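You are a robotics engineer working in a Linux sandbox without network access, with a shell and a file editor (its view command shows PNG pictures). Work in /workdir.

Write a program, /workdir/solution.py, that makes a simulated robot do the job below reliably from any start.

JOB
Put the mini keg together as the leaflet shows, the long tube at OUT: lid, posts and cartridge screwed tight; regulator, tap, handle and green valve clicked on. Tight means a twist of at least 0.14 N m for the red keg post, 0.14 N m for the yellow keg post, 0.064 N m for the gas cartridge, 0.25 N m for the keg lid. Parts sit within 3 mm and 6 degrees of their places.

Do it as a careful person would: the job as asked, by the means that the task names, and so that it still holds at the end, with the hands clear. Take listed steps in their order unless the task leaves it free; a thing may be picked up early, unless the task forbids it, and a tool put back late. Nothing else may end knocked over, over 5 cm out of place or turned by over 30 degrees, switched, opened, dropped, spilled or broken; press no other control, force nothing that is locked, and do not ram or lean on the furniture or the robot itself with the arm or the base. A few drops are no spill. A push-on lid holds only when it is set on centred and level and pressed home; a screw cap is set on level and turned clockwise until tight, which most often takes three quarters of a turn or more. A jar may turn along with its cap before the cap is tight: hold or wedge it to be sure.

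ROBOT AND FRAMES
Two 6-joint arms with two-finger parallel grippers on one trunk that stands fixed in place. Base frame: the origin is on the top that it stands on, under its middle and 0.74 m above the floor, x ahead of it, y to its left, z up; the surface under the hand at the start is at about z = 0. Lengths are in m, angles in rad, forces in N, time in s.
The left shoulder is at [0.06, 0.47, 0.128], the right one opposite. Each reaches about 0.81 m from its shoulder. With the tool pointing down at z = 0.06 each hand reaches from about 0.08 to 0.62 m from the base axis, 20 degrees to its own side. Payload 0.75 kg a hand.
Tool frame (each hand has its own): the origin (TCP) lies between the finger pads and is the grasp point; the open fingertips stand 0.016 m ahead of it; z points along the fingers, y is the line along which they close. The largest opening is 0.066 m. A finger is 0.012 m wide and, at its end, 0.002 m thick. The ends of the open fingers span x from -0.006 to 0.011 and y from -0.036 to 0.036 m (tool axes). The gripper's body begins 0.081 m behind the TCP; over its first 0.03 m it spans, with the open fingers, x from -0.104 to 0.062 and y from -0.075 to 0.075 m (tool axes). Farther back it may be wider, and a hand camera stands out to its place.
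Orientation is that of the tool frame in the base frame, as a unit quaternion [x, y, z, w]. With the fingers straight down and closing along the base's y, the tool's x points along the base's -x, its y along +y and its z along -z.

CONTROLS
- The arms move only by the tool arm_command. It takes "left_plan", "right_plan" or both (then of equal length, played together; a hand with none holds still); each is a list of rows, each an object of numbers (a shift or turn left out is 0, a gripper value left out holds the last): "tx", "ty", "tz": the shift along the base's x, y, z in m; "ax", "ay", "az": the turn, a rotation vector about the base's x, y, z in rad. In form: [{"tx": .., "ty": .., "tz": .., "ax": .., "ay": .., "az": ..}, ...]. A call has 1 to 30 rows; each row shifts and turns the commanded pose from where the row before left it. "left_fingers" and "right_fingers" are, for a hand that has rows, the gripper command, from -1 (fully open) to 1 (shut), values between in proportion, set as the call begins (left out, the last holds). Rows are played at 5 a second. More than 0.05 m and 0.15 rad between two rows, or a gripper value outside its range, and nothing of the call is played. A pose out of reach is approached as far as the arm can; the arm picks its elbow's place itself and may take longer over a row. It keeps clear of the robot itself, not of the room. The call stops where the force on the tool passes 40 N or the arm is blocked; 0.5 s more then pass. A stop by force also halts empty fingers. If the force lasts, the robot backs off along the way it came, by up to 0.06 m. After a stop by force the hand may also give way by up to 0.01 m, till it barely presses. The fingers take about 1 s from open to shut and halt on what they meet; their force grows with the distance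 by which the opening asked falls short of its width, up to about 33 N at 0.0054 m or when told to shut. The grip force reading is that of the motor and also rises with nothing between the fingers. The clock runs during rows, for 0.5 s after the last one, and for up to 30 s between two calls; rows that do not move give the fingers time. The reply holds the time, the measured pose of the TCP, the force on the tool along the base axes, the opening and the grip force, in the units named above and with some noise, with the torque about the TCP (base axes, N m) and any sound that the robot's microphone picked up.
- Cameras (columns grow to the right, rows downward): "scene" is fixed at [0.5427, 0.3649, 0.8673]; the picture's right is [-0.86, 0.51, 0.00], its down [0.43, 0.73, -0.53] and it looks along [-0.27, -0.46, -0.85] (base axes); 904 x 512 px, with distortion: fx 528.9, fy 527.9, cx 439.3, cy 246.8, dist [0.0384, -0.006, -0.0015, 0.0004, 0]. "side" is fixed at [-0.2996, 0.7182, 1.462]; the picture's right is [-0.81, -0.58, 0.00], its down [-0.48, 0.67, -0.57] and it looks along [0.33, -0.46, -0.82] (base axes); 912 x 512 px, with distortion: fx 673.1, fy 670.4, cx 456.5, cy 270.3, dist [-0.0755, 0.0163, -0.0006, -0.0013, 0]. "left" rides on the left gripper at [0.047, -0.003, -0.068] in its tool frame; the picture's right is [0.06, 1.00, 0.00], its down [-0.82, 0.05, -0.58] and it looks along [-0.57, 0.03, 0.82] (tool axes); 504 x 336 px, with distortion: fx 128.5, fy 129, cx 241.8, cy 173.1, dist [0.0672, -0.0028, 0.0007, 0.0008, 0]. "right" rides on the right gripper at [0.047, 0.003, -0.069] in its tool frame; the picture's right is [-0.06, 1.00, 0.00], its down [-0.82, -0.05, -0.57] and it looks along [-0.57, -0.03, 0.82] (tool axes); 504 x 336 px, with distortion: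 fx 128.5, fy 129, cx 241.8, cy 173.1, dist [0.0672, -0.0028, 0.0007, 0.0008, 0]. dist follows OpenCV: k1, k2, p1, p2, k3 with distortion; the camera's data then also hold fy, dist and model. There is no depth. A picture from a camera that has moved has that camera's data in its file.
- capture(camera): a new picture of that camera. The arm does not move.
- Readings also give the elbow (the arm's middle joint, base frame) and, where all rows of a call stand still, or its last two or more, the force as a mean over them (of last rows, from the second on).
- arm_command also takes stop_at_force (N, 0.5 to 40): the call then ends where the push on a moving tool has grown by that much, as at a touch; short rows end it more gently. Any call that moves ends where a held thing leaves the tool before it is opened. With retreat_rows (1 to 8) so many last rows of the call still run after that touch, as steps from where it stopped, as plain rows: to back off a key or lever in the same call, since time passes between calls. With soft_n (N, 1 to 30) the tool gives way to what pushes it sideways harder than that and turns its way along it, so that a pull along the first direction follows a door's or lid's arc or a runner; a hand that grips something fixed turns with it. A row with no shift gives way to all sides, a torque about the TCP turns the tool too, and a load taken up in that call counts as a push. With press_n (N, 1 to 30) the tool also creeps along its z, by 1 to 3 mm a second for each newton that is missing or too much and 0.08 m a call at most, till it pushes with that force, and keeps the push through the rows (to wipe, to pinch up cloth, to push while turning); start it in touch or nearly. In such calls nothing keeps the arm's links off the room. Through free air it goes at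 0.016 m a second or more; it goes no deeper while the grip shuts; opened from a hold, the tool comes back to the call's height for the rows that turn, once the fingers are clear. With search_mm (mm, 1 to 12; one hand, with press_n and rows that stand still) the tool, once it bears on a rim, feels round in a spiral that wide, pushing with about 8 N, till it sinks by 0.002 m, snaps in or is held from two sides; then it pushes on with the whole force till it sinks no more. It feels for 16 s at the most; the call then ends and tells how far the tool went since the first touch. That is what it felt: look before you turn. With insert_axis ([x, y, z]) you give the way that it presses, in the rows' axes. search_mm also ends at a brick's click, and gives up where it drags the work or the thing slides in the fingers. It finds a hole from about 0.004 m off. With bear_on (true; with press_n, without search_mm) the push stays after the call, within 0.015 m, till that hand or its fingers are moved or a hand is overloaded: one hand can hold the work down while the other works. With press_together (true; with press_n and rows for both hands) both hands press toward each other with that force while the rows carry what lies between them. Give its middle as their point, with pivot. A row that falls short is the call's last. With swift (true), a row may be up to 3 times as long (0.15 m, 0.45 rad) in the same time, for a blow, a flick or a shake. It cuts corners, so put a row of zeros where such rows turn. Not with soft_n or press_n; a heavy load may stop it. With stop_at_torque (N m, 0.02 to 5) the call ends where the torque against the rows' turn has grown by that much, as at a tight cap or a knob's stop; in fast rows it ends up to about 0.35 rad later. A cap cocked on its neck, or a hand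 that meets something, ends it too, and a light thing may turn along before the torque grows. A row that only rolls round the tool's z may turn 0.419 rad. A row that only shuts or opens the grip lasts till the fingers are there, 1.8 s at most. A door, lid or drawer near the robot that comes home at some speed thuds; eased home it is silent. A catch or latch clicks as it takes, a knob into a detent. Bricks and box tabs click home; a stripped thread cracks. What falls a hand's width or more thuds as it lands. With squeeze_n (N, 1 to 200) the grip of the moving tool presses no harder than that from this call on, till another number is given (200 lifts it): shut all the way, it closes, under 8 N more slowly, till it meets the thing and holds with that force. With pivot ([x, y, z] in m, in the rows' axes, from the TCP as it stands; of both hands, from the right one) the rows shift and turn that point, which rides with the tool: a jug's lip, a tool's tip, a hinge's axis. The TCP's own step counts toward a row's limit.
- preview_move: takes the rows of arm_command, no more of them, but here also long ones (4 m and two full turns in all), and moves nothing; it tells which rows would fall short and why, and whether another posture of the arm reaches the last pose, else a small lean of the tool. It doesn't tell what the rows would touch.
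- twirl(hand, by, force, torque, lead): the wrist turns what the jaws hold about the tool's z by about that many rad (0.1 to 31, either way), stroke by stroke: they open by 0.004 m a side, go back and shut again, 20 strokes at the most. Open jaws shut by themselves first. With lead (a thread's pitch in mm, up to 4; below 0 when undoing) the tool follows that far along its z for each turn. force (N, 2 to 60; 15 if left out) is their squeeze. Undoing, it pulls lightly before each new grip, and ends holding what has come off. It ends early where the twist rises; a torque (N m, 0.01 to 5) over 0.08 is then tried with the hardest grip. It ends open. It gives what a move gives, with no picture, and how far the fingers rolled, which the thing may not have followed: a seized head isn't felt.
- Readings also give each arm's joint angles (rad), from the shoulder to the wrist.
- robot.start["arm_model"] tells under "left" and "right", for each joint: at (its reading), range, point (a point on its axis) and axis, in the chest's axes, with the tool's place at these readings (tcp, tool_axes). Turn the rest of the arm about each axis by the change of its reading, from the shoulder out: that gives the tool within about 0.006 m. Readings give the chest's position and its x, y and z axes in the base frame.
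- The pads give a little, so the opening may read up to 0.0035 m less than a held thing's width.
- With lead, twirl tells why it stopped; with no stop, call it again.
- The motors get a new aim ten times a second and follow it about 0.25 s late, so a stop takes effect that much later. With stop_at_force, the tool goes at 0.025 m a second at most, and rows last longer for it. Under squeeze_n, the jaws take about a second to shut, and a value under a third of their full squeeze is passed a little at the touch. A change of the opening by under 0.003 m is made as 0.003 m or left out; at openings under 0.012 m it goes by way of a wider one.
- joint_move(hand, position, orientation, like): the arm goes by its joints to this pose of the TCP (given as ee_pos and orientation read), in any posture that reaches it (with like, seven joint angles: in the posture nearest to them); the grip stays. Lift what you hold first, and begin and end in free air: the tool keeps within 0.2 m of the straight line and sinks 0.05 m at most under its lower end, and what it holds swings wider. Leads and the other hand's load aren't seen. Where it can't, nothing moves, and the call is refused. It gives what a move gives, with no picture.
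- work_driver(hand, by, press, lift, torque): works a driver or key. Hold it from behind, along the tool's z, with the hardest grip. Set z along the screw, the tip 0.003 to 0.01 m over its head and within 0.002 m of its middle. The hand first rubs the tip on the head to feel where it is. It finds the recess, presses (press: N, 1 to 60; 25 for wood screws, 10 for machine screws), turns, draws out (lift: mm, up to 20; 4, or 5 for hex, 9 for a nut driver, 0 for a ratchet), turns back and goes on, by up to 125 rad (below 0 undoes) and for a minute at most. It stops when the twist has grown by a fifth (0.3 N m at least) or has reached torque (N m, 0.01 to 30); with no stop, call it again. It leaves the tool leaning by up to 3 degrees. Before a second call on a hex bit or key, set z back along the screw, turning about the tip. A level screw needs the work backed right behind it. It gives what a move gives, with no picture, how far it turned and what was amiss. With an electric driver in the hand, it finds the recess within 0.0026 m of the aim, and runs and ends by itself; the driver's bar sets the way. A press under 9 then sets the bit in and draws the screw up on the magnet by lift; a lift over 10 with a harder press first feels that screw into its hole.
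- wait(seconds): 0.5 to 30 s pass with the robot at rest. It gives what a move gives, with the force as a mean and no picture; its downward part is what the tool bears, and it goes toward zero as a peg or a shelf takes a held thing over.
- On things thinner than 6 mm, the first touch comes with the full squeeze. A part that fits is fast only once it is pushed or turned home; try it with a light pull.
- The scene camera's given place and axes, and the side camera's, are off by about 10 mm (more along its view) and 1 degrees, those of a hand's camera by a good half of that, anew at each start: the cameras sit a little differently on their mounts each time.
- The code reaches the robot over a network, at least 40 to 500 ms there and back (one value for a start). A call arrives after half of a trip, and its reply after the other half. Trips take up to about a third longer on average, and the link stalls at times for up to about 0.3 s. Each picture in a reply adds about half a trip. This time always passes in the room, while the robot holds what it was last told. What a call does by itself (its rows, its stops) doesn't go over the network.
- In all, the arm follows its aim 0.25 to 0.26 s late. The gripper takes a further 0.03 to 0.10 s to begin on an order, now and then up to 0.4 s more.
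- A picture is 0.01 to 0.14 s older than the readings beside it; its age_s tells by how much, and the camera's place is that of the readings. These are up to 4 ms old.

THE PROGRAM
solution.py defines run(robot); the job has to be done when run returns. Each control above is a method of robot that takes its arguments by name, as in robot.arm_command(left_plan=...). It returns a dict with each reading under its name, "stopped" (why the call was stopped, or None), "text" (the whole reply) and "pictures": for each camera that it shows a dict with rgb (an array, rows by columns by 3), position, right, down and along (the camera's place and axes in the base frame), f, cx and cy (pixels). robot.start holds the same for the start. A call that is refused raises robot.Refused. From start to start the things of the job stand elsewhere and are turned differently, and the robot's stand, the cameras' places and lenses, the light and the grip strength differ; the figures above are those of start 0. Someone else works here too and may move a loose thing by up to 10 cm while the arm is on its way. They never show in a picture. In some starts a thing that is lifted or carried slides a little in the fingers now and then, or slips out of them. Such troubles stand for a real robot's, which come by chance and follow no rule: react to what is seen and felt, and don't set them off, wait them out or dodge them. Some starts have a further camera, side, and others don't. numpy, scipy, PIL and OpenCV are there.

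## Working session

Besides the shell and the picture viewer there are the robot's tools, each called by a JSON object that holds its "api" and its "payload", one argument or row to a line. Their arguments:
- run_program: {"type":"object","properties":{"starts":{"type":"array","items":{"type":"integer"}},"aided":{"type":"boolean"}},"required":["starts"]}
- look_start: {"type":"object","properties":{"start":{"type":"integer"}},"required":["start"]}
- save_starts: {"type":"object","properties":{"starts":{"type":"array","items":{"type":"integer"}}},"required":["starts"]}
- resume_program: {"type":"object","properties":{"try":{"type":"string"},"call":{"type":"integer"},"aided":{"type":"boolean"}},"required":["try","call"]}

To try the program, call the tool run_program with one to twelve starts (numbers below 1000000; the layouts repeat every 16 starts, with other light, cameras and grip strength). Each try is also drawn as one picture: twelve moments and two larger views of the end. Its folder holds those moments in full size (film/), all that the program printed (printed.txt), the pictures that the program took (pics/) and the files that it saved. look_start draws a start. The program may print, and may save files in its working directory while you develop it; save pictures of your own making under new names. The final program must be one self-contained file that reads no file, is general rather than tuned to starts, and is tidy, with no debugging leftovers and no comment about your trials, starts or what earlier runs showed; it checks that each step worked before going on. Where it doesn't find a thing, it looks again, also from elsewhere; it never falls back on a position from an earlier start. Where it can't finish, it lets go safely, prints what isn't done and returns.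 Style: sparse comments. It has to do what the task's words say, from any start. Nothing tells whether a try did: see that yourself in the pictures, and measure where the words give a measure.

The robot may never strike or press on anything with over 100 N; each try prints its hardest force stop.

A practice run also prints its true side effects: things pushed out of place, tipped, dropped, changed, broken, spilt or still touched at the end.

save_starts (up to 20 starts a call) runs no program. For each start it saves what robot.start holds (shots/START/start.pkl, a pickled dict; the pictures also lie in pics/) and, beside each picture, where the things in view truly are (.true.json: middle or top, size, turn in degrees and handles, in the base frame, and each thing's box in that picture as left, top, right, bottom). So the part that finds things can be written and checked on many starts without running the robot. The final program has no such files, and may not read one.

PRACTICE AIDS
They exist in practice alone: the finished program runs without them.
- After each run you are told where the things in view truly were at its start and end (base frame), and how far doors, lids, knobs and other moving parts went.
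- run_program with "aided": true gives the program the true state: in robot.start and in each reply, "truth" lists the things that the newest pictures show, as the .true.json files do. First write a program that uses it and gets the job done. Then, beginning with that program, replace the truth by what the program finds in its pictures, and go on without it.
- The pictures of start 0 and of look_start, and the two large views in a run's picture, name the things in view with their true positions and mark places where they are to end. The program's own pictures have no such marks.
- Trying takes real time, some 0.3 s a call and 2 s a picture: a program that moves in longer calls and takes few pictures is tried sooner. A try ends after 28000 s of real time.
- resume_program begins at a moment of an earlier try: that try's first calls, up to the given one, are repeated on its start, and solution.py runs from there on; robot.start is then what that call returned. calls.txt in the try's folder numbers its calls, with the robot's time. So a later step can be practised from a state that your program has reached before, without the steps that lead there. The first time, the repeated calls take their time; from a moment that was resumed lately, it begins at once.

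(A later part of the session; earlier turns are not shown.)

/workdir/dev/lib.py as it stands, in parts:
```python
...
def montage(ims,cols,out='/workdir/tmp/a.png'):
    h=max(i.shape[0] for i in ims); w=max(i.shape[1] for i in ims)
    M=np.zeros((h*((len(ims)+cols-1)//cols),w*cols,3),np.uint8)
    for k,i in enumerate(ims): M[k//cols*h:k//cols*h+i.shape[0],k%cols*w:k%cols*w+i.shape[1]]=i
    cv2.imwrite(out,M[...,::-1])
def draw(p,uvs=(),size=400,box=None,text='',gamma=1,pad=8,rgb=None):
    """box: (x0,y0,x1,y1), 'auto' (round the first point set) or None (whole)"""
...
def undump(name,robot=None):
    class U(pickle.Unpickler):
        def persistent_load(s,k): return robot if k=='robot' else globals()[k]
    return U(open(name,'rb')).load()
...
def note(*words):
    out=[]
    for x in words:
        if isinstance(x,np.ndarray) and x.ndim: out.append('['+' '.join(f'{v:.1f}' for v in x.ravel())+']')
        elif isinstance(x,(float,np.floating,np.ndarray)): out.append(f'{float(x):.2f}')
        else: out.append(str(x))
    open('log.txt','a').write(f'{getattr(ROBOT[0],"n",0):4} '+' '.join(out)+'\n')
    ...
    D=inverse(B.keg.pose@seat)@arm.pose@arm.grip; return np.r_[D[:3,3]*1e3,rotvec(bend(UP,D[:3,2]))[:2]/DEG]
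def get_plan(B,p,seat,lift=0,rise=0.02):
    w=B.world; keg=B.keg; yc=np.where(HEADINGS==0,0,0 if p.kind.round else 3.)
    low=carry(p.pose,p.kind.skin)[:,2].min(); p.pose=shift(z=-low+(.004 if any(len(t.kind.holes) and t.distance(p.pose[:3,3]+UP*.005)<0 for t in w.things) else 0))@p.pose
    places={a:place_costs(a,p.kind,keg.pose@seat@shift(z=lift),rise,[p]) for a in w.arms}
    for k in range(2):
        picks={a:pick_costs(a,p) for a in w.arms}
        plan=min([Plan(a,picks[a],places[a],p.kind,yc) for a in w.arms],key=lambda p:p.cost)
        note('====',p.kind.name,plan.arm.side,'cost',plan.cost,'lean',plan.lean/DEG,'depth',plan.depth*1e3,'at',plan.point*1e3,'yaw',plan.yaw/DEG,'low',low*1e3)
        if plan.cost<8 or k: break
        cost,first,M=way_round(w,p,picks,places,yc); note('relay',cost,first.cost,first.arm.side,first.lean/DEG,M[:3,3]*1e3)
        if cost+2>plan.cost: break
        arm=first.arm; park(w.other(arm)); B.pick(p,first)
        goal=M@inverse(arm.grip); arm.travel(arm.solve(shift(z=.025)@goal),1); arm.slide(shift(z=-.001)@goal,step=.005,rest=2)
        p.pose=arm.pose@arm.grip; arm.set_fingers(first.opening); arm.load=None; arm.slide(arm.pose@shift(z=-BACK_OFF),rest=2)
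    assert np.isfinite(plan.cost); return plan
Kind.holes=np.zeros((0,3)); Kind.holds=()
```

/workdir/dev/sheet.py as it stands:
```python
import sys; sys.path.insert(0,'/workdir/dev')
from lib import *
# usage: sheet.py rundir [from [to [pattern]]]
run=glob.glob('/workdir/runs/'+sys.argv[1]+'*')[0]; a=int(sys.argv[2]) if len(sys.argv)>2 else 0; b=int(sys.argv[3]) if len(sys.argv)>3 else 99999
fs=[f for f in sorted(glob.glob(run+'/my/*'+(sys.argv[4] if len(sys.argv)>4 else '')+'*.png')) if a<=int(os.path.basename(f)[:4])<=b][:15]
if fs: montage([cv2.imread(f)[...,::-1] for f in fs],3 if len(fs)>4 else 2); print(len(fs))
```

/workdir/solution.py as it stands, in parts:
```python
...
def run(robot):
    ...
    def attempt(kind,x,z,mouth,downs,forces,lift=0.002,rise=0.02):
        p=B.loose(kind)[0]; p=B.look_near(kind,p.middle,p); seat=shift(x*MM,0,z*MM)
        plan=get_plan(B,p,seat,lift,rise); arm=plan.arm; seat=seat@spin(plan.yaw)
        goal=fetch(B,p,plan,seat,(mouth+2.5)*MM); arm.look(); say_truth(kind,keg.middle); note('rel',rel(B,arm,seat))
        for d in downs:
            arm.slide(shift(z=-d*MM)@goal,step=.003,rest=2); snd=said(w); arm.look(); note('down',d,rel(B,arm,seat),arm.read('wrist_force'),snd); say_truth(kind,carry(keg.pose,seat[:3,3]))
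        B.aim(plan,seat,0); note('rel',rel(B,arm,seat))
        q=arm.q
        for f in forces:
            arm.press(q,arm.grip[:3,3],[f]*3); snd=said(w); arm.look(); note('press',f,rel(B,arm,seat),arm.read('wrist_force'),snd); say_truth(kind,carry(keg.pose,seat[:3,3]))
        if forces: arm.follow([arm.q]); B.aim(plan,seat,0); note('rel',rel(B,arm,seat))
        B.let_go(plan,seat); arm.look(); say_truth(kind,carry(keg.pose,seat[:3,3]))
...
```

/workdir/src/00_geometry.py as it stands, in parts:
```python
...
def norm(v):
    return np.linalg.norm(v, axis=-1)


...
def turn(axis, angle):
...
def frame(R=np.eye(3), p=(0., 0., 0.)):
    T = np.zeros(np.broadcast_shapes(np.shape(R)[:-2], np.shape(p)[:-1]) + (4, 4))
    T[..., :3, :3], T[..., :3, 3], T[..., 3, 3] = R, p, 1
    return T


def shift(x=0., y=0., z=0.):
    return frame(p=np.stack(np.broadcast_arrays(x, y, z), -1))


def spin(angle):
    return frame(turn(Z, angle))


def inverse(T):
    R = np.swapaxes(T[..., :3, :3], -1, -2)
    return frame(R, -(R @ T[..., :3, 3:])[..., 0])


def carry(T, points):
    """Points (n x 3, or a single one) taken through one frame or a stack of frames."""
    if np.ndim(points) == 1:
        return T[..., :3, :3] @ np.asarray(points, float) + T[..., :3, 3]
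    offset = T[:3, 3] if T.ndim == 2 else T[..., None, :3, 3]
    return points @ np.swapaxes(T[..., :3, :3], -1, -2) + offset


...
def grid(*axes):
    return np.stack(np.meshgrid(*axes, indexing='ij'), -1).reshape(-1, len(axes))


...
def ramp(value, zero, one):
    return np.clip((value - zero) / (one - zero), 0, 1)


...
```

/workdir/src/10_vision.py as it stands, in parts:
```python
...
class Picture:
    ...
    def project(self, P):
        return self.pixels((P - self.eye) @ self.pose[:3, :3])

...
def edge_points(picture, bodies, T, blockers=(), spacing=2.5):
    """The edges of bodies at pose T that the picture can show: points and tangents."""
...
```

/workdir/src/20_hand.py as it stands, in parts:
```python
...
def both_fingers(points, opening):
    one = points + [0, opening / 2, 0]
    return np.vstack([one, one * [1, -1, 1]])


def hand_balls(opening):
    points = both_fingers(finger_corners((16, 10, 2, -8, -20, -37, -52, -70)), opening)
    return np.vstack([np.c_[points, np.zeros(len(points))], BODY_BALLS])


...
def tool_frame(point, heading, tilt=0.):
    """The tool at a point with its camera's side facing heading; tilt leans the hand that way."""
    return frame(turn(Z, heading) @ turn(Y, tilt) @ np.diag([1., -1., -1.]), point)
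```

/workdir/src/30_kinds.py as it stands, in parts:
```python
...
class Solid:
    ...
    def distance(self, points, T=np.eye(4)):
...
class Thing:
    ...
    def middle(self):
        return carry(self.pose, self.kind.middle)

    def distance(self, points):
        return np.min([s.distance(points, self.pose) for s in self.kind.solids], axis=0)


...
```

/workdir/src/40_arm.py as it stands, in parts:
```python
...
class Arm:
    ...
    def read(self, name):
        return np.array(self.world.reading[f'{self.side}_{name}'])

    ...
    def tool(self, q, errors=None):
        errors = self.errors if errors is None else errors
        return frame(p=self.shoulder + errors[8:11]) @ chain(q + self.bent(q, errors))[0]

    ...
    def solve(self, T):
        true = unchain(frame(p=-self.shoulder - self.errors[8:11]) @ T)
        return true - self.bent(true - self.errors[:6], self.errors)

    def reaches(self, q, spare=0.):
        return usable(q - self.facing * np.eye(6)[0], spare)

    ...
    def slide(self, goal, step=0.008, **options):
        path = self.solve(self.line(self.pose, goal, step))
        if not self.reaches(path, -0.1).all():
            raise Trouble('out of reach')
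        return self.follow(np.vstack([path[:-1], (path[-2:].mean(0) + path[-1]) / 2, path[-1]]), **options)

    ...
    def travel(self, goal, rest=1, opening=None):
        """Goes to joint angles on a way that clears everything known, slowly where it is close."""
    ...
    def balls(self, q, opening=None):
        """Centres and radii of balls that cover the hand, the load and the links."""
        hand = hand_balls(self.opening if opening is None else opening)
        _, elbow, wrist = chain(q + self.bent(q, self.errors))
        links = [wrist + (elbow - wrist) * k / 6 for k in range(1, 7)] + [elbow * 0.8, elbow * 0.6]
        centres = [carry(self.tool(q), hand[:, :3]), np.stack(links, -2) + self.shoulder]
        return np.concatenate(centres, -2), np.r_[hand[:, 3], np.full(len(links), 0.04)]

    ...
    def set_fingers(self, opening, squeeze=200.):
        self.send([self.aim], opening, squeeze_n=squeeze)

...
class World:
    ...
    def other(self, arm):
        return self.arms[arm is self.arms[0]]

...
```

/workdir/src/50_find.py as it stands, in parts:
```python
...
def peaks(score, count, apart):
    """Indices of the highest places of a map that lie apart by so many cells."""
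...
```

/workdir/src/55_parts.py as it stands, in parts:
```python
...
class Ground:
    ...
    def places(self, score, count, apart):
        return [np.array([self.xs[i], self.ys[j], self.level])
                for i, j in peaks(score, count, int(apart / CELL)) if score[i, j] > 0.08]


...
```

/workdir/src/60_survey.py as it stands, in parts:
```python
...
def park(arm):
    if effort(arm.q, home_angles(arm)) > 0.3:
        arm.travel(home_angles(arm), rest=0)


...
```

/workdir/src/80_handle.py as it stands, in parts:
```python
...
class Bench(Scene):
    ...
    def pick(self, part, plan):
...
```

```bash
cd /workdir; cat > src/70_plan.py <<'E'
# ---------------------------------------------------------------- choosing grasps

HEADINGS = np.arange(24) * 15 * DEG
LEANS = np.arange(-23, 25) * 7.5 * DEG
DEPTHS = np.array([13.5, 11., 8.]) * MM
PAD = np.array([(TIP[0] / MM + x, 0.2 + 0.097 * (16 - z), z) for z in np.arange(16, -30, -2.5)
                for x in np.linspace(min(-6, 0.36 * z - 10.3), max(6, 8.2 - 0.2 * z), 7)]) * MM
BACK_OFF = 0.028


class Grasps:
    """All ways to hold a kind of part, by grip, heading, lean and depth.

    The last grip takes the part by its two ends, which only serves to move it on the table."""

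    def __init__(self, kind):
        grips = np.vstack([kind.grips, [kind.height / 2, kind.height, 0]])
        index = grid(*(np.arange(len(a)) for a in (grips, HEADINGS, LEANS, DEPTHS)))
        self.shape = tuple(index.max(0) + 1)
        height, self.width, aside = grips[index[:, 0]].T
        heading, self.lean, self.depth = HEADINGS[index[:, 1]], LEANS[index[:, 2]], DEPTHS[index[:, 3]]
        self.by_ends = index[:, 0] == len(kind.grips)
        self.opening = np.minimum(self.width + 0.014, WIDE)
        self.point = np.stack([aside * np.sin(heading), -aside * np.cos(heading), height], 1)
        self.tool = (frame(turn(X, self.by_ends * np.pi / 2), self.point)
                     @ tool_frame(np.zeros(3), heading, self.lean) @ shift(-TIP[0], 0, -self.depth))
        self.fits = ~self.by_ends | (np.abs(np.sin(heading)) < 0.01) & kind.round & (0.02 < kind.height < 0.056)
        part = Thing(kind, np.eye(4))
        for width in np.unique(self.width[self.fits]):
            own = self.fits & (self.width == width)
            tools = self.tool[own]
            gaps = part.distance(carry(tools, both_fingers(PAD, width))).reshape(len(tools), 2, -1).min(2)
            clear = (part.distance(carry(tools, BODY_BALLS[:, :3])) > BODY_BALLS[:, 3]).all(1)
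            self.fits[own] = ((gaps > -0.3 * MM) & (gaps < 1.2 * MM)).all(1) & clear
        self.cost = 0.5 * (self.depth - DEPTHS[-1]) / (DEPTHS[0] - DEPTHS[-1]) + self.by_ends


@functools.lru_cache(None)
def grasps_of(kind):
    return Grasps(kind)


def posture_cost(arm, q):
    """Grows near the ends of the joints' ranges and with the forearm rolled."""
    q = q - arm.facing * np.eye(6)[0]
    return 3 * ramp(np.minimum(q - JOINT_LOW, JOINT_HIGH - q).min(-1), 0.25, 0) ** 2 + 0.3 * np.abs(q[..., 3])


def access_cost(arm, tools, openings, ways, ignore):
    """How awkward it is to have the hand at these frames and to shift it by each of the ways."""
    q = arm.solve(np.array([tools] + [frame(p=way) @ tools for way in ways]))
    cost = np.where(arm.reaches(q).all(0), posture_cost(arm, q).max(0), np.inf)
    for opening in np.unique(openings):
        own = np.flatnonzero(np.isfinite(cost) & (openings == opening))
        if len(own):
            centres, radii = arm.balls(q[:, own], opening)
            tips = np.flatnonzero(norm(hand_balls(0)[:, :3] - TIP) < 0.02)
            near, far = (arm.world.room(centres[:, :, k], radii[k], arm, ignore).min(0)
                         for k in (tips, np.delete(np.arange(len(radii)), tips)))
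            cost[own] += np.where((near > 0.3 * MM) & (far > 2 * MM),
                                  4 * ramp(near, 2.5 * MM, 0) ** 2 + 6 * ramp(far, 14 * MM, 0) ** 2, np.inf)
    return cost


def grounded(world, part):
    """The part's pose with the error in its height taken out, and how far it must rise to be free."""
    low = carry(part.pose, part.kind.skin)[:, 2].min()
    for thing in world.things:
        for hole in carry(thing.pose, thing.kind.holes):
            if norm(hole - part.pose[:3, 3]) < 0.008:
                return shift(z=hole[2] - low) @ part.pose, thing.middle[2] - hole[2] + 0.012
    level = min((0, DECK * MM, LID_TOP * MM), key=lambda level: abs(level - low))
    return shift(z=level - low) @ part.pose, 0.015


def pick_costs(arm, part):
    grasps = grasps_of(part.kind)
    pose, rise = grounded(arm.world, part)
    tools = pose @ grasps.tool
    cost = np.full(len(tools), np.inf)
    own = grasps.fits & (tools[:, 2, 2] < -0.15) & (np.abs(tools[:, 2, 1]) < 0.55)
    ways = [-BACK_OFF * tools[own, :3, 2], UP * rise]
    cost[own] = (access_cost(arm, tools[own], grasps.opening[own], ways, [part])
                 + grasps.cost[own] + 4 * np.abs(tools[own, 2, 1]))
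    return cost.reshape(grasps.shape)


def place_costs(arm, kind, seat, rise, ignore=(), most_lean=90 * DEG):
    """By the hand's heading at the seat, whichever way the part is turned there."""
    grasps = grasps_of(kind)
    own = ~grasps.by_ends & (np.abs(grasps.lean) < most_lean + DEG)
    tools, cost = seat @ grasps.tool[own], np.full(len(own), np.inf)
    ways = [-BACK_OFF * tools[:, :3, 2], UP * rise]
    cost[own] = access_cost(arm, tools, grasps.width[own] + 0.008, ways, ignore) + 1.5 * grasps.lean[own] ** 2
    return cost.reshape(grasps.shape)


class Plan:
    """One of a kind's grasps, for an arm; yaw is how the part will be turned at its seat."""

    def __init__(self, arm, kind, index, cost, yaw=0.):
        grasps = grasps_of(kind)
        k = np.ravel_multi_index(index, grasps.shape)
        self.arm, self.cost, self.yaw = arm, cost, yaw
        self.tool, self.point, self.lean = grasps.tool[k], grasps.point[k], grasps.lean[k]
        self.width, self.opening, self.depth = grasps.width[k], grasps.opening[k], grasps.depth[k]


def cheapest(plans):
    return min(plans, key=lambda plan: plan.cost)


def best_grasp(arm, kind, costs):
    return Plan(arm, kind, np.unravel_index(costs.argmin(), costs.shape), costs.min())


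def best_transfer(arm, kind, pick, place, yaw_cost):
    steps = np.arange(len(HEADINGS))
    total = pick[:, :, None] + place[:, None] + yaw_cost[steps - steps[:, None]][..., None, None]
    grip, taken, put, lean, depth = np.unravel_index(total.argmin(), total.shape)
    return Plan(arm, kind, (grip, taken, lean, depth), total.min(), HEADINGS[put - taken])


def free_spots(world, part, count=2):
    """For each arm, roomy places on the table that it reaches with ease."""
    xs, ys = np.arange(0.14, 0.5, 0.01), np.arange(-0.5, 0.24, 0.01)
    cells = grid(xs, ys, [0.01]).reshape(len(xs), -1, 3)
    room = np.min([thing.distance(cells) for thing in world.things if thing is not part], axis=0)
    spots = []
    for arm in world.arms:
        ease = np.minimum(room, 0.11) - 0.3 * np.abs(norm((cells - arm.shoulder)[..., :2]) - 0.38)
        spots += [cells[k] * [1, 1, 0] for k in peaks(ease, count, 8) if room[k] > 0.035]
    return spots


def way_round(world, part, picks, places, yaw_cost):
    """Total cost, grasp and new pose for first moving a part to where it is better taken from."""
    start, kind, ways = part.pose, part.kind, [(np.inf, None, None)]
    lying = shift(*-part.middle[:2], -carry(start, kind.skin)[:, 2].min()) @ start
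    yaws = [0] if kind.round and start[2, 2] > 0.95 else HEADINGS[::3]
    for spot, yaw in itertools.product(free_spots(world, part), yaws):
        part.pose = frame(p=spot) @ spin(yaw) @ lying
        again = {arm: pick_costs(arm, part) for arm in world.arms}
        first = cheapest(best_grasp(arm, kind, picks[arm] + again[arm]) for arm in again)
        second = cheapest(best_transfer(arm, kind, again[arm], places[arm], yaw_cost) for arm in again)
        ways.append((first.cost + min(second.cost, 30), first, part.pose))
    part.pose = start
    return min(ways, key=lambda way: way[0])
E
cat > tmp/p3.py <<'E'
import sys; sys.path.insert(0,'/workdir/dev')
from lib import *
SE=[(GASKET,0,125,0,5),(LID,0,120,0,15),(VALVE,0,128,0,15),(SHORT_TUBE,-58,90,24,16),(LONG_TUBE,58,20,24,90),(POPPET,-58,120,0,15),(POPPET,58,120,0,15),(RED_POST,-58,118,0,35),(YELLOW_POST,58,118,0,35),(REGULATOR,-58,133,0,25),(TAP,58,133,0,25),(CARTRIDGE,-58,165,0,15),(HANDLE,58,164,0,15)]
C=undump('tmp/close.pkl')
for s in sys.argv[1:]:
    S=undump(f'runs/027_start{s}/close.pkl'); w=S['w']; keg=S['keg']; t0=time.time(); out=[]
    w.things=[t for t in w.things if not isinstance(t.kind,Part)]
    parts=[Thing(d['kind'],d['pose']) for d in C if d['s']==s and d['pose'] is not None]; w.things+=parts
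    for kind,x,z,lift,rise in SE:
        p=[p for p in parts if p.kind is kind]
        if not p: out.append(kind.name+' MISSING'); continue
        p=p[0]; parts.remove(p); seat=keg.pose@shift(x*MM,0,z*MM)
        yc=np.where(HEADINGS==0,0,0 if kind.round else 3.)
        picks={a:pick_costs(a,p) for a in w.arms}; places={a:place_costs(a,kind,shift(z=lift*MM)@seat,rise*MM,[p]) for a in w.arms}
        b=cheapest(best_transfer(a,kind,picks[a],places[a],yc) for a in w.arms)
        out.append(f'{kind.name[:4]} {b.arm.side[0]}{b.cost:.1f} b{b.lean/DEG:.0f} h{b.point[2]*1e3:.0f}'+('' if kind.round else f' y{b.yaw/DEG:.0f}'))
        if b.cost>7:
            t1=time.time(); c,f,M=way_round(w,p,picks,places,yc); out[-1]+=f' RELAY {c:.1f}'+(f' {f.cost:.1f} w{f.width*1e3:.0f} {time.time()-t1:.0f}s' if f else '')
        p.pose=seat
    print(s,round(time.time()-t0),' | '.join(out),flush=True)
E
(python3 tmp/p3.py 32 33 34 36 & python3 tmp/p3.py 38 39 43 45; wait)
```

```text
38 34 gask r2.1 b0 h5 | lid r0.3 b0 h9 | gree r2.9 b60 h16 | shor l0.1 b15 h35 | long l1.6 b52 h105 | popp r0.0 b0 h15 | popp r1.2 b-30 h15 | red  l2.5 b-68 h25 | yell r3.0 b-75 h25 | regu r7.9 b-82 h11 y240 RELAY 3.2 1.0 w30 3s | tap r4.2 b-60 h11 y0 | cart l2.9 b-68 h36 | hand r2.0 b-45 h40
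32 45 gask r2.1 b0 h5 | lid r0.3 b0 h9 | gree rinf b-172 h16 RELAY 8.9 6.8 w22 6s | shor l0.0 b7 h35 | long l1.2 b45 h105 | popp l0.0 b-7 h15 | popp l0.5 b30 h15 | red  l7.5 b-90 h25 RELAY 4.2 2.8 w26 10s | yell r1.3 b-38 h25 | regu r6.6 b-75 h11 y255 | tap r2.0 b-45 h11 y0 | cart r0.1 b15 h50 | hand r2.1 b60 h40
39 36 gask r2.1 b0 h5 | lid r0.3 b0 h9 | gree rinf b-172 h16 RELAY 2.7 0.9 w17 7s | shor l0.3 b-22 h35 | long l0.5 b30 h105 | popp r0.0 b0 h15 | popp l0.5 b15 h15 | red  l1.9 b-52 h9 | yell r3.4 b-75 h25 | regu l5.1 b-45 h27 y270 | tap r2.8 b-60 h11 y0 | cart l3.1 b-68 h36 | hand r1.2 b-38 h40
33 31 gask r2.2 b0 h5 | lid r0.3 b0 h9 | gree rinf b-172 h16 RELAY 2.5 0.6 w17 8s | shor l0.8 b38 h35 | long r1.3 b45 h105 | popp r0.0 b0 h15 | popp r0.1 b15 h15 | red  r2.8 b-60 h9 | yell r5.6 b-82 h25 | regu r5.8 b52 h27 y0 | tap r3.0 b-68 h11 y0 | cart r0.3 b22 h50 | hand r5.4 b82 h40
34 22 gask r2.1 b0 h5 | lid r0.4 b-15 h9 | gree r4.8 b-68 h16 | short tube MISSING | long l0.8 b38 h105 | popp l0.0 b0 h15 | popp l0.6 b30 h15 | red  l2.5 b52 h9 | yell r1.4 b-45 h9 | regu l5.2 b-45 h27 y225 | tap r1.5 b-45 h11 y0 | cart l2.4 b-52 h36 | hand l3.6 b-60 h40
43 42 gask r2.1 b0 h5 | lid r0.3 b0 h9 | gree rinf b-172 h16 RELAY 2.5 0.7 w17 7s | shor l0.0 b0 h35 | long l0.2 b22 h105 | popp r0.1 b-7 h15 | popp l0.1 b15 h15 | red  l1.9 b-45 h25 | yell r0.0 b0 h25 | regu l5.2 b-45 h27 y180 | tap r2.8 b68 h11 y0 | cart l0.0 b0 h50 | hand r4.2 b-90 h40
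36 35 gask r2.4 b0 h5 | lid r0.3 b0 h9 | gree rinf b-172 h16 RELAY inf | shor r0.0 b0 h35 | long r0.5 b30 h105 | popp r0.0 b0 h15 | popp r0.1 b15 h15 | red  l0.1 b15 h25 | yell r2.5 b60 h9 | regu rinf b-172 h11 y0 RELAY 6.7 1.1 w30 2s | tap r1.7 b-45 h11 y0 | cartridge MISSING | hand r1.3 b45 h40
45 26 gask r3.3 b0 h5 | lid r0.3 b0 h9 | gree r2.1 b52 h16 | shor l0.0 b7 h35 | long l0.8 b38 h105 | popp r0.7 b15 h15 | popp l1.0 b30 h15 | red  l2.1 b-60 h25 | yell r2.7 b-60 h9 | regu l5.8 b-52 h27 y285 | tap r1.5 b-45 h11 y0 | cart l3.9 b-82 h36 | hand r3.4 b-75 h40
```

```bash
cd /workdir; cat > tmp/p2.py <<'E'
import sys; sys.path.insert(0,'/workdir/dev')
from lib import *
s=sys.argv[1]; C=undump('tmp/close.pkl'); S=undump(f'runs/027_start{s}/close.pkl'); w=S['w']; keg=S['keg']
w.things=[t for t in w.things if not isinstance(t.kind,Part)]
parts=[Thing(d['kind'],d['pose']) for d in C if d['s']==s and d['pose'] is not None and d['kind'] is not GASKET]; w.things+=parts
p=[p for p in parts if p.kind is VALVE][0]; p.pose=grounded(w,p)[0]
print(p.pose[:3,2],[(t.kind.name,round(float(t.distance(p.middle))*1e3)) for t in w.things if t.distance(p.middle)<.1])
g=grasps_of(VALVE); tools=p.pose@g.tool
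for arm in w.arms[:1]:
  for wd in np.unique(g.width):
    own=np.flatnonzero(g.fits&(g.width==wd)&(tools[:,2,2]<-.15)&(np.abs(tools[:,2,1])<.55)); q=arm.solve(tools[own]); ok=arm.reaches(q); own=own[ok]; q=q[ok]
    print(arm.side,len(own),wd)
    if not len(own): continue
    c,r=arm.balls(q,wd+.014); tips=norm(hand_balls(0)[:,:3]-TIP)<.02; tips=np.r_[tips,np.zeros(len(r)-len(tips),bool)]
    near,far=(w.room(c[:,k],r[k],arm,[p]) for k in (tips,~tips))
    for i in np.argsort(-np.minimum(near*3,far))[:5]:
        d=np.array([t.distance(c[i])-r for t in w.things if t is not p]); a,b=np.unravel_index(d[:,~tips].argmin(),d[:,~tips].shape)
        print(round(g.lean[own[i]]/DEG),g.depth[own[i]],tools[own[i],2,1].round(2),near[i].round(4),far[i].round(4),w.things[a].kind.name,carry(inverse(tools[own[i]]),c[i][~tips][b]).round(3))
pics=[d for d in C if d['s']==s and d['kind'] is VALVE][0]['pics']; leaf=[t for t in w.things if t.kind is LEAFLET][0]
montage([draw(x,[x.project(edge_points(x,LEAFLET.bodies,leaf.pose)[0])],504) for x in pics],3)
E
python3 tmp/p2.py 36
```

```text
[ 0.242   0.9698 -0.0318] [('leaflet', 10), ('tube block', 81), ('valve block', 86), ('green valve', -5)]
right 346 0.0174
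90 0.0135 -0.5 -0.0035 -0.007 keg [ 0.     0.06  -0.095]
98 0.0135 -0.5 -0.0028 -0.0106 keg [ 0.     0.06  -0.095]
105 0.0135 -0.5 -0.0033 -0.0113 keg [ 0.     0.06  -0.095]
112 0.0135 -0.5 -0.0039 -0.009 keg [ 0.     0.06  -0.095]
82 0.0135 -0.5 -0.004 -0.0006 keg [ 0.     0.06  -0.095]
right 85 0.022
105 0.011 -0.03 0.0002 0.0043 leaflet [-0.092  0.01  -0.104]
120 0.0135 -0.03 -0.0001 0.0104 keg [ 0.046 -0.    -0.094]
-90 0.0135 0.03 0.0004 -0.0004 leaflet [ 0.05   0.    -0.076]
112 0.011 -0.03 -0.0003 0.0093 leaflet [-0.01   0.03  -0.008]
112 0.0135 -0.03 -0.0005 0.0112 leaflet [-0.01   0.03  -0.008]
```

View /workdir/tmp/a.png

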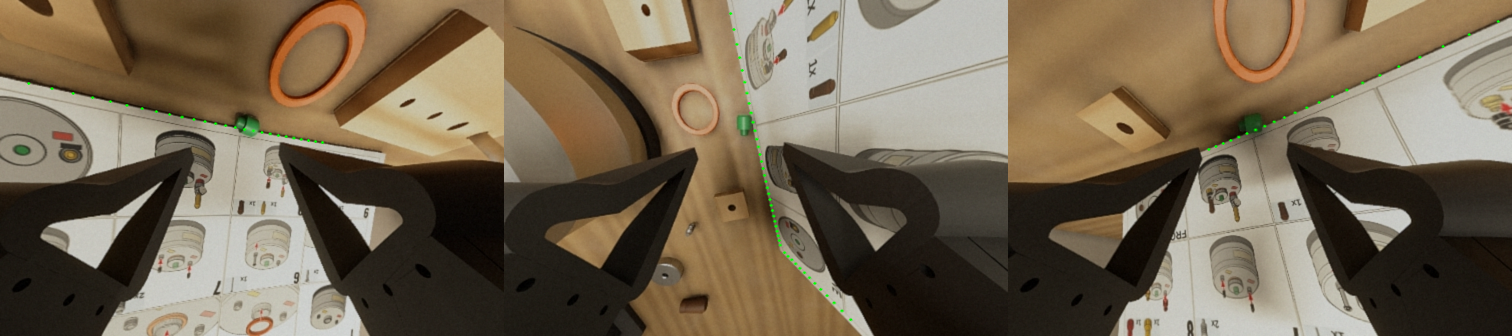

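```bash
cd /workdir; python3 - <<'E'
p='src/70_plan.py'; s=open(p).read()
s=s.replace("""            cost[own] += np.where((near > 0.3 * MM) & (far > 2 * MM),
                                  4 * ramp(near, 2.5 * MM, 0) ** 2 + 6 * ramp(far, 14 * MM, 0) ** 2, np.inf)""",
"""            cost[own] += np.where((near > -MM) & (far > MM),
                                  8 * ramp(near, 2.5 * MM, -MM) ** 2 + 6 * ramp(far, 14 * MM, 0) ** 2, np.inf)""")
open(p,'w').write(s)
p='dev/lib.py'; s=open(p).read()
a=s.index("def get_plan"); b=s.index("Kind.holes=")
s=s[:a]+'''def get_plan(B,p,seat,lift=0,rise=0.02):
    w=B.world; keg=B.keg; yc=np.where(HEADINGS==0,0,0 if p.kind.round else 3.)
    places={a:place_costs(a,p.kind,keg.pose@seat@shift(z=lift),rise,[p]) for a in w.arms}
    for k in range(2):
        picks={a:pick_costs(a,p) for a in w.arms}
        plan=cheapest(best_transfer(a,p.kind,picks[a],places[a],yc) for a in w.arms)
        note('====',p.kind.name,plan.arm.side,'cost',plan.cost,'lean',plan.lean/DEG,'depth',plan.depth*1e3,'at',plan.point*1e3,'yaw',plan.yaw/DEG)
        if plan.cost<7 or k: break
        cost,first,M=way_round(w,p,picks,places,yc); note('relay',cost,first.cost,first.arm.side,first.lean/DEG,M[:3,3]*1e3)
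        if cost+2>plan.cost: break
        arm=first.arm; park(w.other(arm)); B.pick(p,first)
        goal=M@inverse(arm.grip); arm.travel(arm.solve(shift(z=.025)@goal),1); arm.slide(goal,step=.005,rest=2)
        p.pose=arm.pose@arm.grip; arm.set_fingers(first.opening); arm.load=None; arm.slide(arm.pose@shift(z=-BACK_OFF),rest=2)
    assert np.isfinite(plan.cost); return plan
'''+s[b:]
open(p,'w').write(s)
E
sed -i "s/seat=shift(x\*MM,0,z\*MM)$/seat=shift(x*MM,0,z*MM)/" solution.py
```

```text
(no output)
```

{"api": "resume_program", "payload": {
  "try": "026_start16",
  "call": 238,
  "aided": true
}}

```text
start 16: the program ran to its end; ended at 491 s after 110 calls; force stops 0; side effects: none; picture: runs/029_start16/film.png
truly, at the start (base frame, m): mini keg middle [0.326, -0.062, 0.063], turned -90.0 degrees; short dip tube middle [0.519, 0.19, 0.018], turned -118.0 degrees; long dip tube middle [0.419, 0.212, 0.057], turned -100.0 degrees; poppet valve middle [0.361, 0.274, 0.013], turned -21.0 degrees; poppet valve middle [0.138, 0.19, 0.013], turned 131.0 degrees; lid gasket middle [0.328, -0.399, 0.003], turned 13.0 degrees; keg lid middle [0.258, -0.274, 0.007], turned 99.0 degrees; relief valve middle [0.459, -0.069, 0.009], turned 28.0 degrees; red keg post middle [0.312, 0.104, 0.013], turned -96.0 degrees; yellow keg post middle [0.283, -0.195, 0.013], turned 162.0 degrees; gas regulator middle [0.173, 0.004, 0.014], turned 138.0 degrees; tap coupler middle [0.175, -0.092, 0.01], turned -13.0 degrees; tap handle middle [0.356, -0.291, 0.011], turned -148.0 degrees; gas cartridge middle [0.253, 0.101, 0.036], turned -80.0 degrees; cartridge block middle [0.253, 0.101, 0.015], turned -80.0 degrees; tube block middle [0.41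, 0.159, 0.011], turned -100.0 degrees
truly, at the end (base frame, m): mini keg middle [0.327, -0.062, 0.063], turned -90.0 degrees; short dip tube middle [0.326, -0.004, 0.108], turned -133.0 degrees; long dip tube middle [0.419, 0.212, 0.057], turned -100.0 degrees; poppet valve middle [0.361, 0.274, 0.013], turned -21.0 degrees; poppet valve middle [0.138, 0.19, 0.013], turned 131.0 degrees; lid gasket middle [0.326, -0.063, 0.115], turned -112.0 degrees; keg lid middle [0.327, -0.062, 0.125], turned -175.0 degrees; relief valve middle [0.327, -0.062, 0.136], turned -46.0 degrees; red keg post middle [0.312, 0.104, 0.013], turned -96.0 degrees; yellow keg post middle [0.283, -0.195, 0.013], turned 162.0 degrees; gas regulator middle [0.173, 0.004, 0.014], turned 138.0 degrees; tap coupler middle [0.175, -0.092, 0.01], turned -13.0 degrees; tap handle middle [0.356, -0.291, 0.011], turned -148.0 degrees; gas cartridge middle [0.253, 0.101, 0.036], turned -80.0 degrees; cartridge block middle [0.253, 0.101, 0.015], turned -80.0 degrees; tube block middle [0.41, 0.159, 0.011], turned -100.0 degrees
EXC Trouble('out of reach')
```

```bash
cd /workdir; cat runs/029*/log.txt | sed 's/ keg \[.*//' | cut -c1-200; python3 dev/sheet.py 029
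```

```text
 244 look green valve [452.9 -73.9 9.7] 0.62 [454.9 -73.1 10.3] -0.03
 244 ==== green valve right cost inf lean -172.50 depth 13.50 at [0.0 -0.0 16.0] yaw 0.00
 244 relay 9.32 7.19 right 112.50 [429.4 -377.0 9.3]
 246 pick fit 0.54 [-0.2 0.6 0.8 8.9 -18.7 -69.7]
 248 pick fit 0.55 [0.5 -0.9 0.9 9.9 -22.8 -28.0]
 254 shut [-0.7 1.6 0.1 2.0 4.3 -1.1] 21.00 22.00 33.30
 256 held 0.63 21.00 [-0.2 0.3 0.6 3.6 0.1 8.3]
 261 ==== green valve right cost 2.16 lean 52.50 depth 13.50 at [0.0 0.0 16.0] yaw 240.00
 263 pick fit 0.61 [1.9 2.1 -0.0 7.3 30.3 33.8]
 265 pick fit 0.67 [-0.1 -0.0 -0.3 7.9 33.5 7.2]
 271 shut [1.8 -0.1 1.1 0.6 -11.4 -3.2] 16.20 17.40 33.20
 273 held 0.67 16.20 [0.1 0.0 -0.2 -7.7 8.6 5.6]
 276 load 0.65 [-0.4 -0.0 0.4 2.0 -32.5 -1.3] [1.0 0.7 0.4 27.1 35.3 35.5]
 276 keg 0.42 [-0.6 0.3 0.1 1.6 -7.8 -4.1] [0.1 0.1 0.1 2.0 2.2 3.5]
 278 load 0.67 [-0.2 0.0 0.1 0.2 -10.4 -0.1] [1.0 0.7 0.5 26.3 33.8 35.3]
 278 keg 0.39 [-1.0 -0.1 0.0 -1.1 -5.3 -5.0] [0.1 0.1 0.1 1.9 2.3 3.5]
 283 hover [-0.7 0.1 -0.7 -1.6 5.1 -0.9]
 284 TRUTH green valve [0.0 0.0 143.0] yaw -46.00 tilt 2
 284 rel [-0.0 -0.0 9.2 -0.3 0.5]
 286 down 2 [-0.1 0.0 8.8 -0.3 0.5] [-1.5 -2.3 3.2] []
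 286 TRUTH green valve [0.0 0.0 143.0] yaw -46.00 tilt 2
 288 down 4 [0.1 -0.1 7.8 -0.1 0.5] [0.3 -2.1 6.2] []
 288 TRUTH green valve [0.0 0.0 142.0] yaw -46.00 tilt 2
 290 down 6 [0.1 -0.1 7.5 -0.1 0.4] [0.0 -2.7 9.3] []
 290 TRUTH green valve [0.0 0.0 142.0] yaw -46.00 tilt 2
 292 down 8 [-0.2 -0.1 6.3 -0.4 0.0] [-0.5 -2.8 10.6] []
 292 TRUTH green valve [0.0 0.0 140.0] yaw -46.00 tilt 3
 294 down 10 [-0.2 -0.1 6.3 -0.4 0.0] [0.5 -1.9 13.3] []
 294 TRUTH green valve [0.0 0.0 140.0] yaw -46.00 tilt 3
 295 load 0.41 [0.1 -0.0 -0.2 -0.2 -0.4 0.1] [1.0 0.7 0.5 35.5 44.7 35.7]
 295 keg 0.38 [-0.1 -0.2 0.1 2.6 -2.6 -8.8] [0.2 0.1 0.1 2.0 2.6 3.8]
 295 rel [-0.3 0.1 6.3 -0.4 0.0]
 297 press 5 [-0.3 0.1 6.2 -0.4 -0.0] [-3.3 -3.7 7.4] []
 297 TRUTH green valve [0.0 0.0 140.0] yaw -46.00 tilt 3
 299 press 10 [-0.3 0.1 5.9 -0.3 -0.0] [0.1 -0.3 14.1] []
 299 TRUTH green valve [0.0 0.0 140.0] yaw -46.00 tilt 3
 301 press 15 [-0.0 0.0 2.4 0.1 0.1] [-0.2 -0.2 17.7] ['heard: snap']
 301 TRUTH green valve [0.0 0.0 137.0] yaw -46.00 tilt 2
 303 press 20 [-0.0 0.0 2.3 0.1 0.1] [-2.1 -1.0 22.2] []
 303 TRUTH green valve [0.0 0.0 137.0] yaw -46.00 tilt 2
 305 press 25 [0.5 0.2 1.6 0.3 0.0] [-1.3 -1.3 26.5] []
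 305 TRUTH green valve [0.0 0.0 136.0] yaw -46.00 tilt 0
 307 load 0.74 [-0.2 -0.1 -0.4 2.2 11.9 -1.5] [1.0 0.7 0.5 37.0 44.9 35.8]
 307 keg 0.40 [-0.6 -0.2 0.2 1.4 -2.8 4.4] [0.1 0.1 0.1 2.0 2.6 3.9]
 307 rel [-0.0 -0.0 2.3 0.1 0.8]
 310 TRUTH green valve [0.0 0.0 136.0] yaw -46.00 tilt 0
 310 SAVED 2
 317 look short tube [520.1 185.3 20.4] 0.48 [519.4 186.1 18.4] 1.00
 317 ==== short tube left cost 0.04 lean 7.50 depth 8.00 at [0.0 -0.0 35.0] yaw 75.00
 319 pick fit 0.37 [-0.2 -0.0 -0.2 0.0 -0.2 0.1]
 321 pick fit 0.33 [0.3 -0.5 -0.4 -0.1 -0.4 0.1]
 324 shut [0.5 0.4 0.6 -0.2 0.2 1.8] 9.10 14.00 33.60
 326 held 0.46 9.10 [-1.4 0.3 -0.1 -23.8 -104.5 0.7]
 328 load 0.41 [0.5 -0.2 0.4 12.1 -11.7 -0.1] [0.4 0.9 1.2 24.5 16.1 30.0]
 328 keg 0.59 [0.8 0.6 1.4 6.2 -4.9 -0.8] [0.3 0.1 0.4 3.1 5.1 6.0]
 330 load 0.42 [0.2 -0.2 0.0 9.5 -4.9 -0.1] [0.4 0.8 1.2 24.0 16.0 30.0]
 330 keg 0.59 [-0.9 -0.9 1.0 5.4 -5.8 7.1] [0.4 0.1 0.4 3.1 5.0 6.8]
 335 hover [0.1 0.3 3.7 -6.2 -7.7 -3.5]
 336 TRUTH short tube [-58.0 0.0 145.0] yaw -128.00 tilt 7
 336 rel [-0.5 -1.2 33.8 0.6 0.3]
 338 down 2 [-0.2 -1.3 34.1 0.6 -0.3] [4.7 -8.8 0.9] []
 338 TRUTH short tube [-58.0 1.0 146.0] yaw -128.00 tilt 7
 340 down 4 [0.0 -1.4 33.0 0.5 -0.4] [6.5 -11.0 2.6] []
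 340 TRUTH short tube [-57.0 1.0 145.0] yaw -128.00 tilt 6
 342 down 6 [-0.2 -1.4 31.3 0.4 -0.3] [5.8 -11.8 2.4] []
 342 TRUTH short tube [-57.0 1.0 143.0] yaw -128.00 tilt 6
 344 down 9 [-0.1 -1.5 30.3 0.2 -0.5] [4.6 -10.1 2.1] []
 344 TRUTH short tube [-57.0 0.0 142.0] yaw -128.00 tilt 6
 346 down 14 [-1.2 -2.5 25.1 0.2 -0.4] [3.9 -9.3 0.8] []
 346 TRUTH short tube [-57.0 -1.0 137.0] yaw -128.00 tilt 5
 347 load 0.40 [0.1 0.4 -0.1 -36.3 -16.9 0.0] [0.4 0.9 1.2 22.5 17.7 30.0]
 347 keg 0.57 [-1.5 -0.3 0.8 5.2 -6.4 7.5] [0.4 0.1 0.3 2.6 4.4 6.2]
 347 rel [1.0 -2.8 25.2 -0.8 -2.4]
 348 Traceback (most recent call last):
  File "/workdir/dev/lib.py", line 121, in run
    try: f(robot)
         ~^^^^^^^
  File "solution.py", line 20, in run
    attempt(SHORT_TUBE,-58,90,34,(2,4,6,9,14),(),.024,.016); save(3)
    ~~~~~~~^^^^^^^^^^^^^^^^^^^^^^^^^^^^^^^^^^^^^^^^^^^^^^^^
  File "solution.py", line 18, in attempt
    B.let_go(plan,seat); arm.look(); say_truth(kind,carry(keg.pose,seat[:3,3]))
    ~~~~~~~~^^^^^^^^^^^
  File "/workdir/src/80_handle.py", line 89, in let_go
    arm.slide(arm.pose @ shift(z=-BACK_OFF), rest=2)
    ~~~~~~~~~^^^^^^^^^^^^^^^^^^^^^^^^^^^^^^^^^^^^^^^
  File "/workdir/src/40_arm.py", line 151, in slide
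    raise Trouble('out of reach')
lib.Trouble: out of reach

15
```

View /workdir/tmp/a.png

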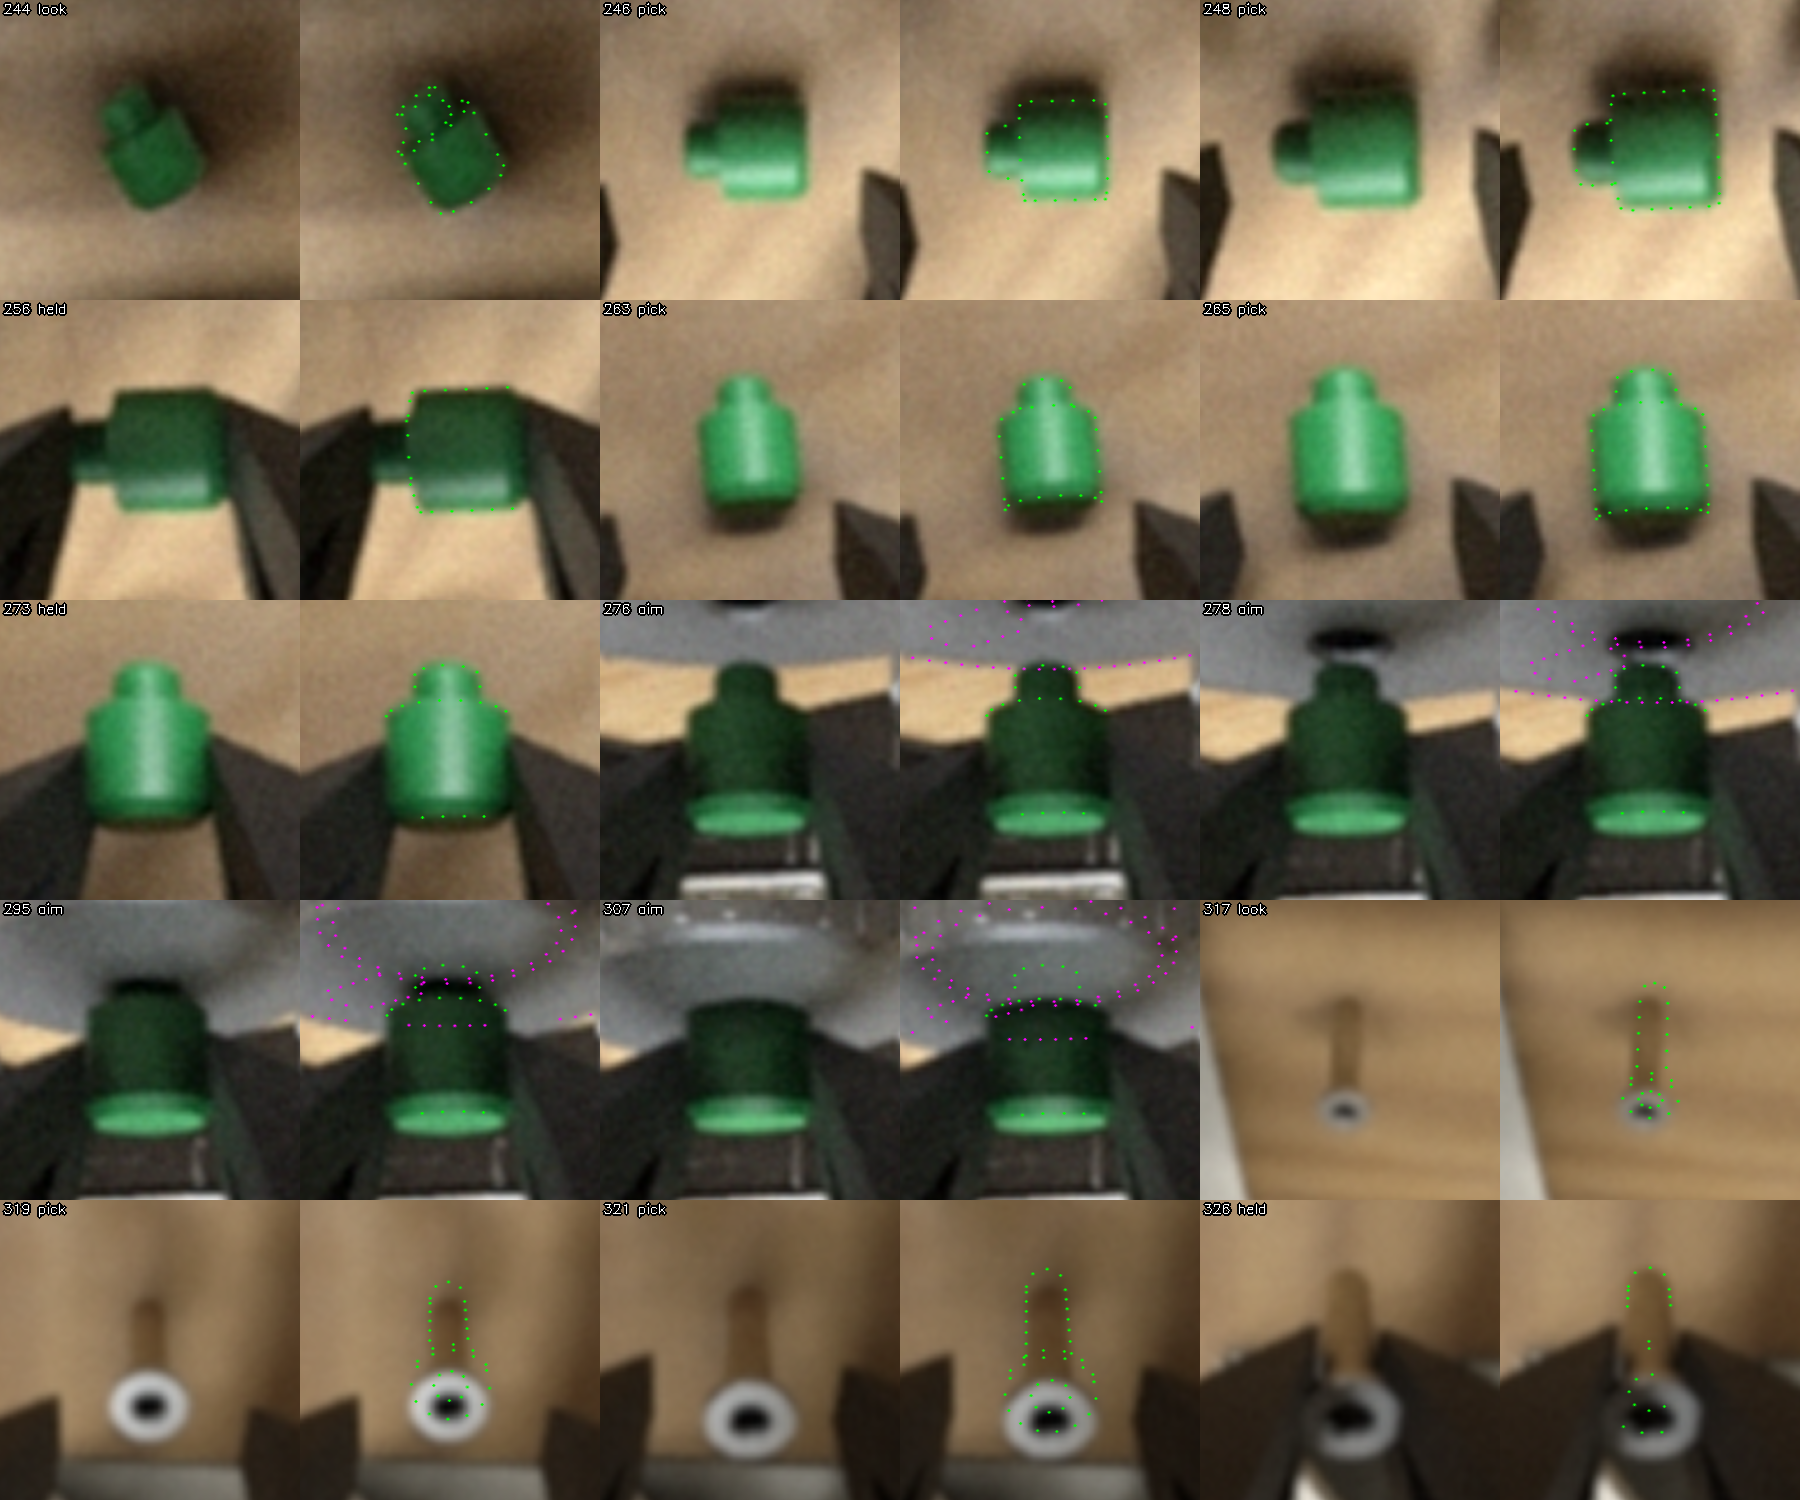

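```bash
cd /workdir; python3 - <<'E'
import sys; sys.path.insert(0,'/workdir/dev')
from lib import *
fs=sorted(glob.glob('runs/029*/my/*.png'))[15:]
montage([cv2.imread(f)[...,::-1] for f in fs],2,'tmp/b.png')
E
```

```text
(no output)
```

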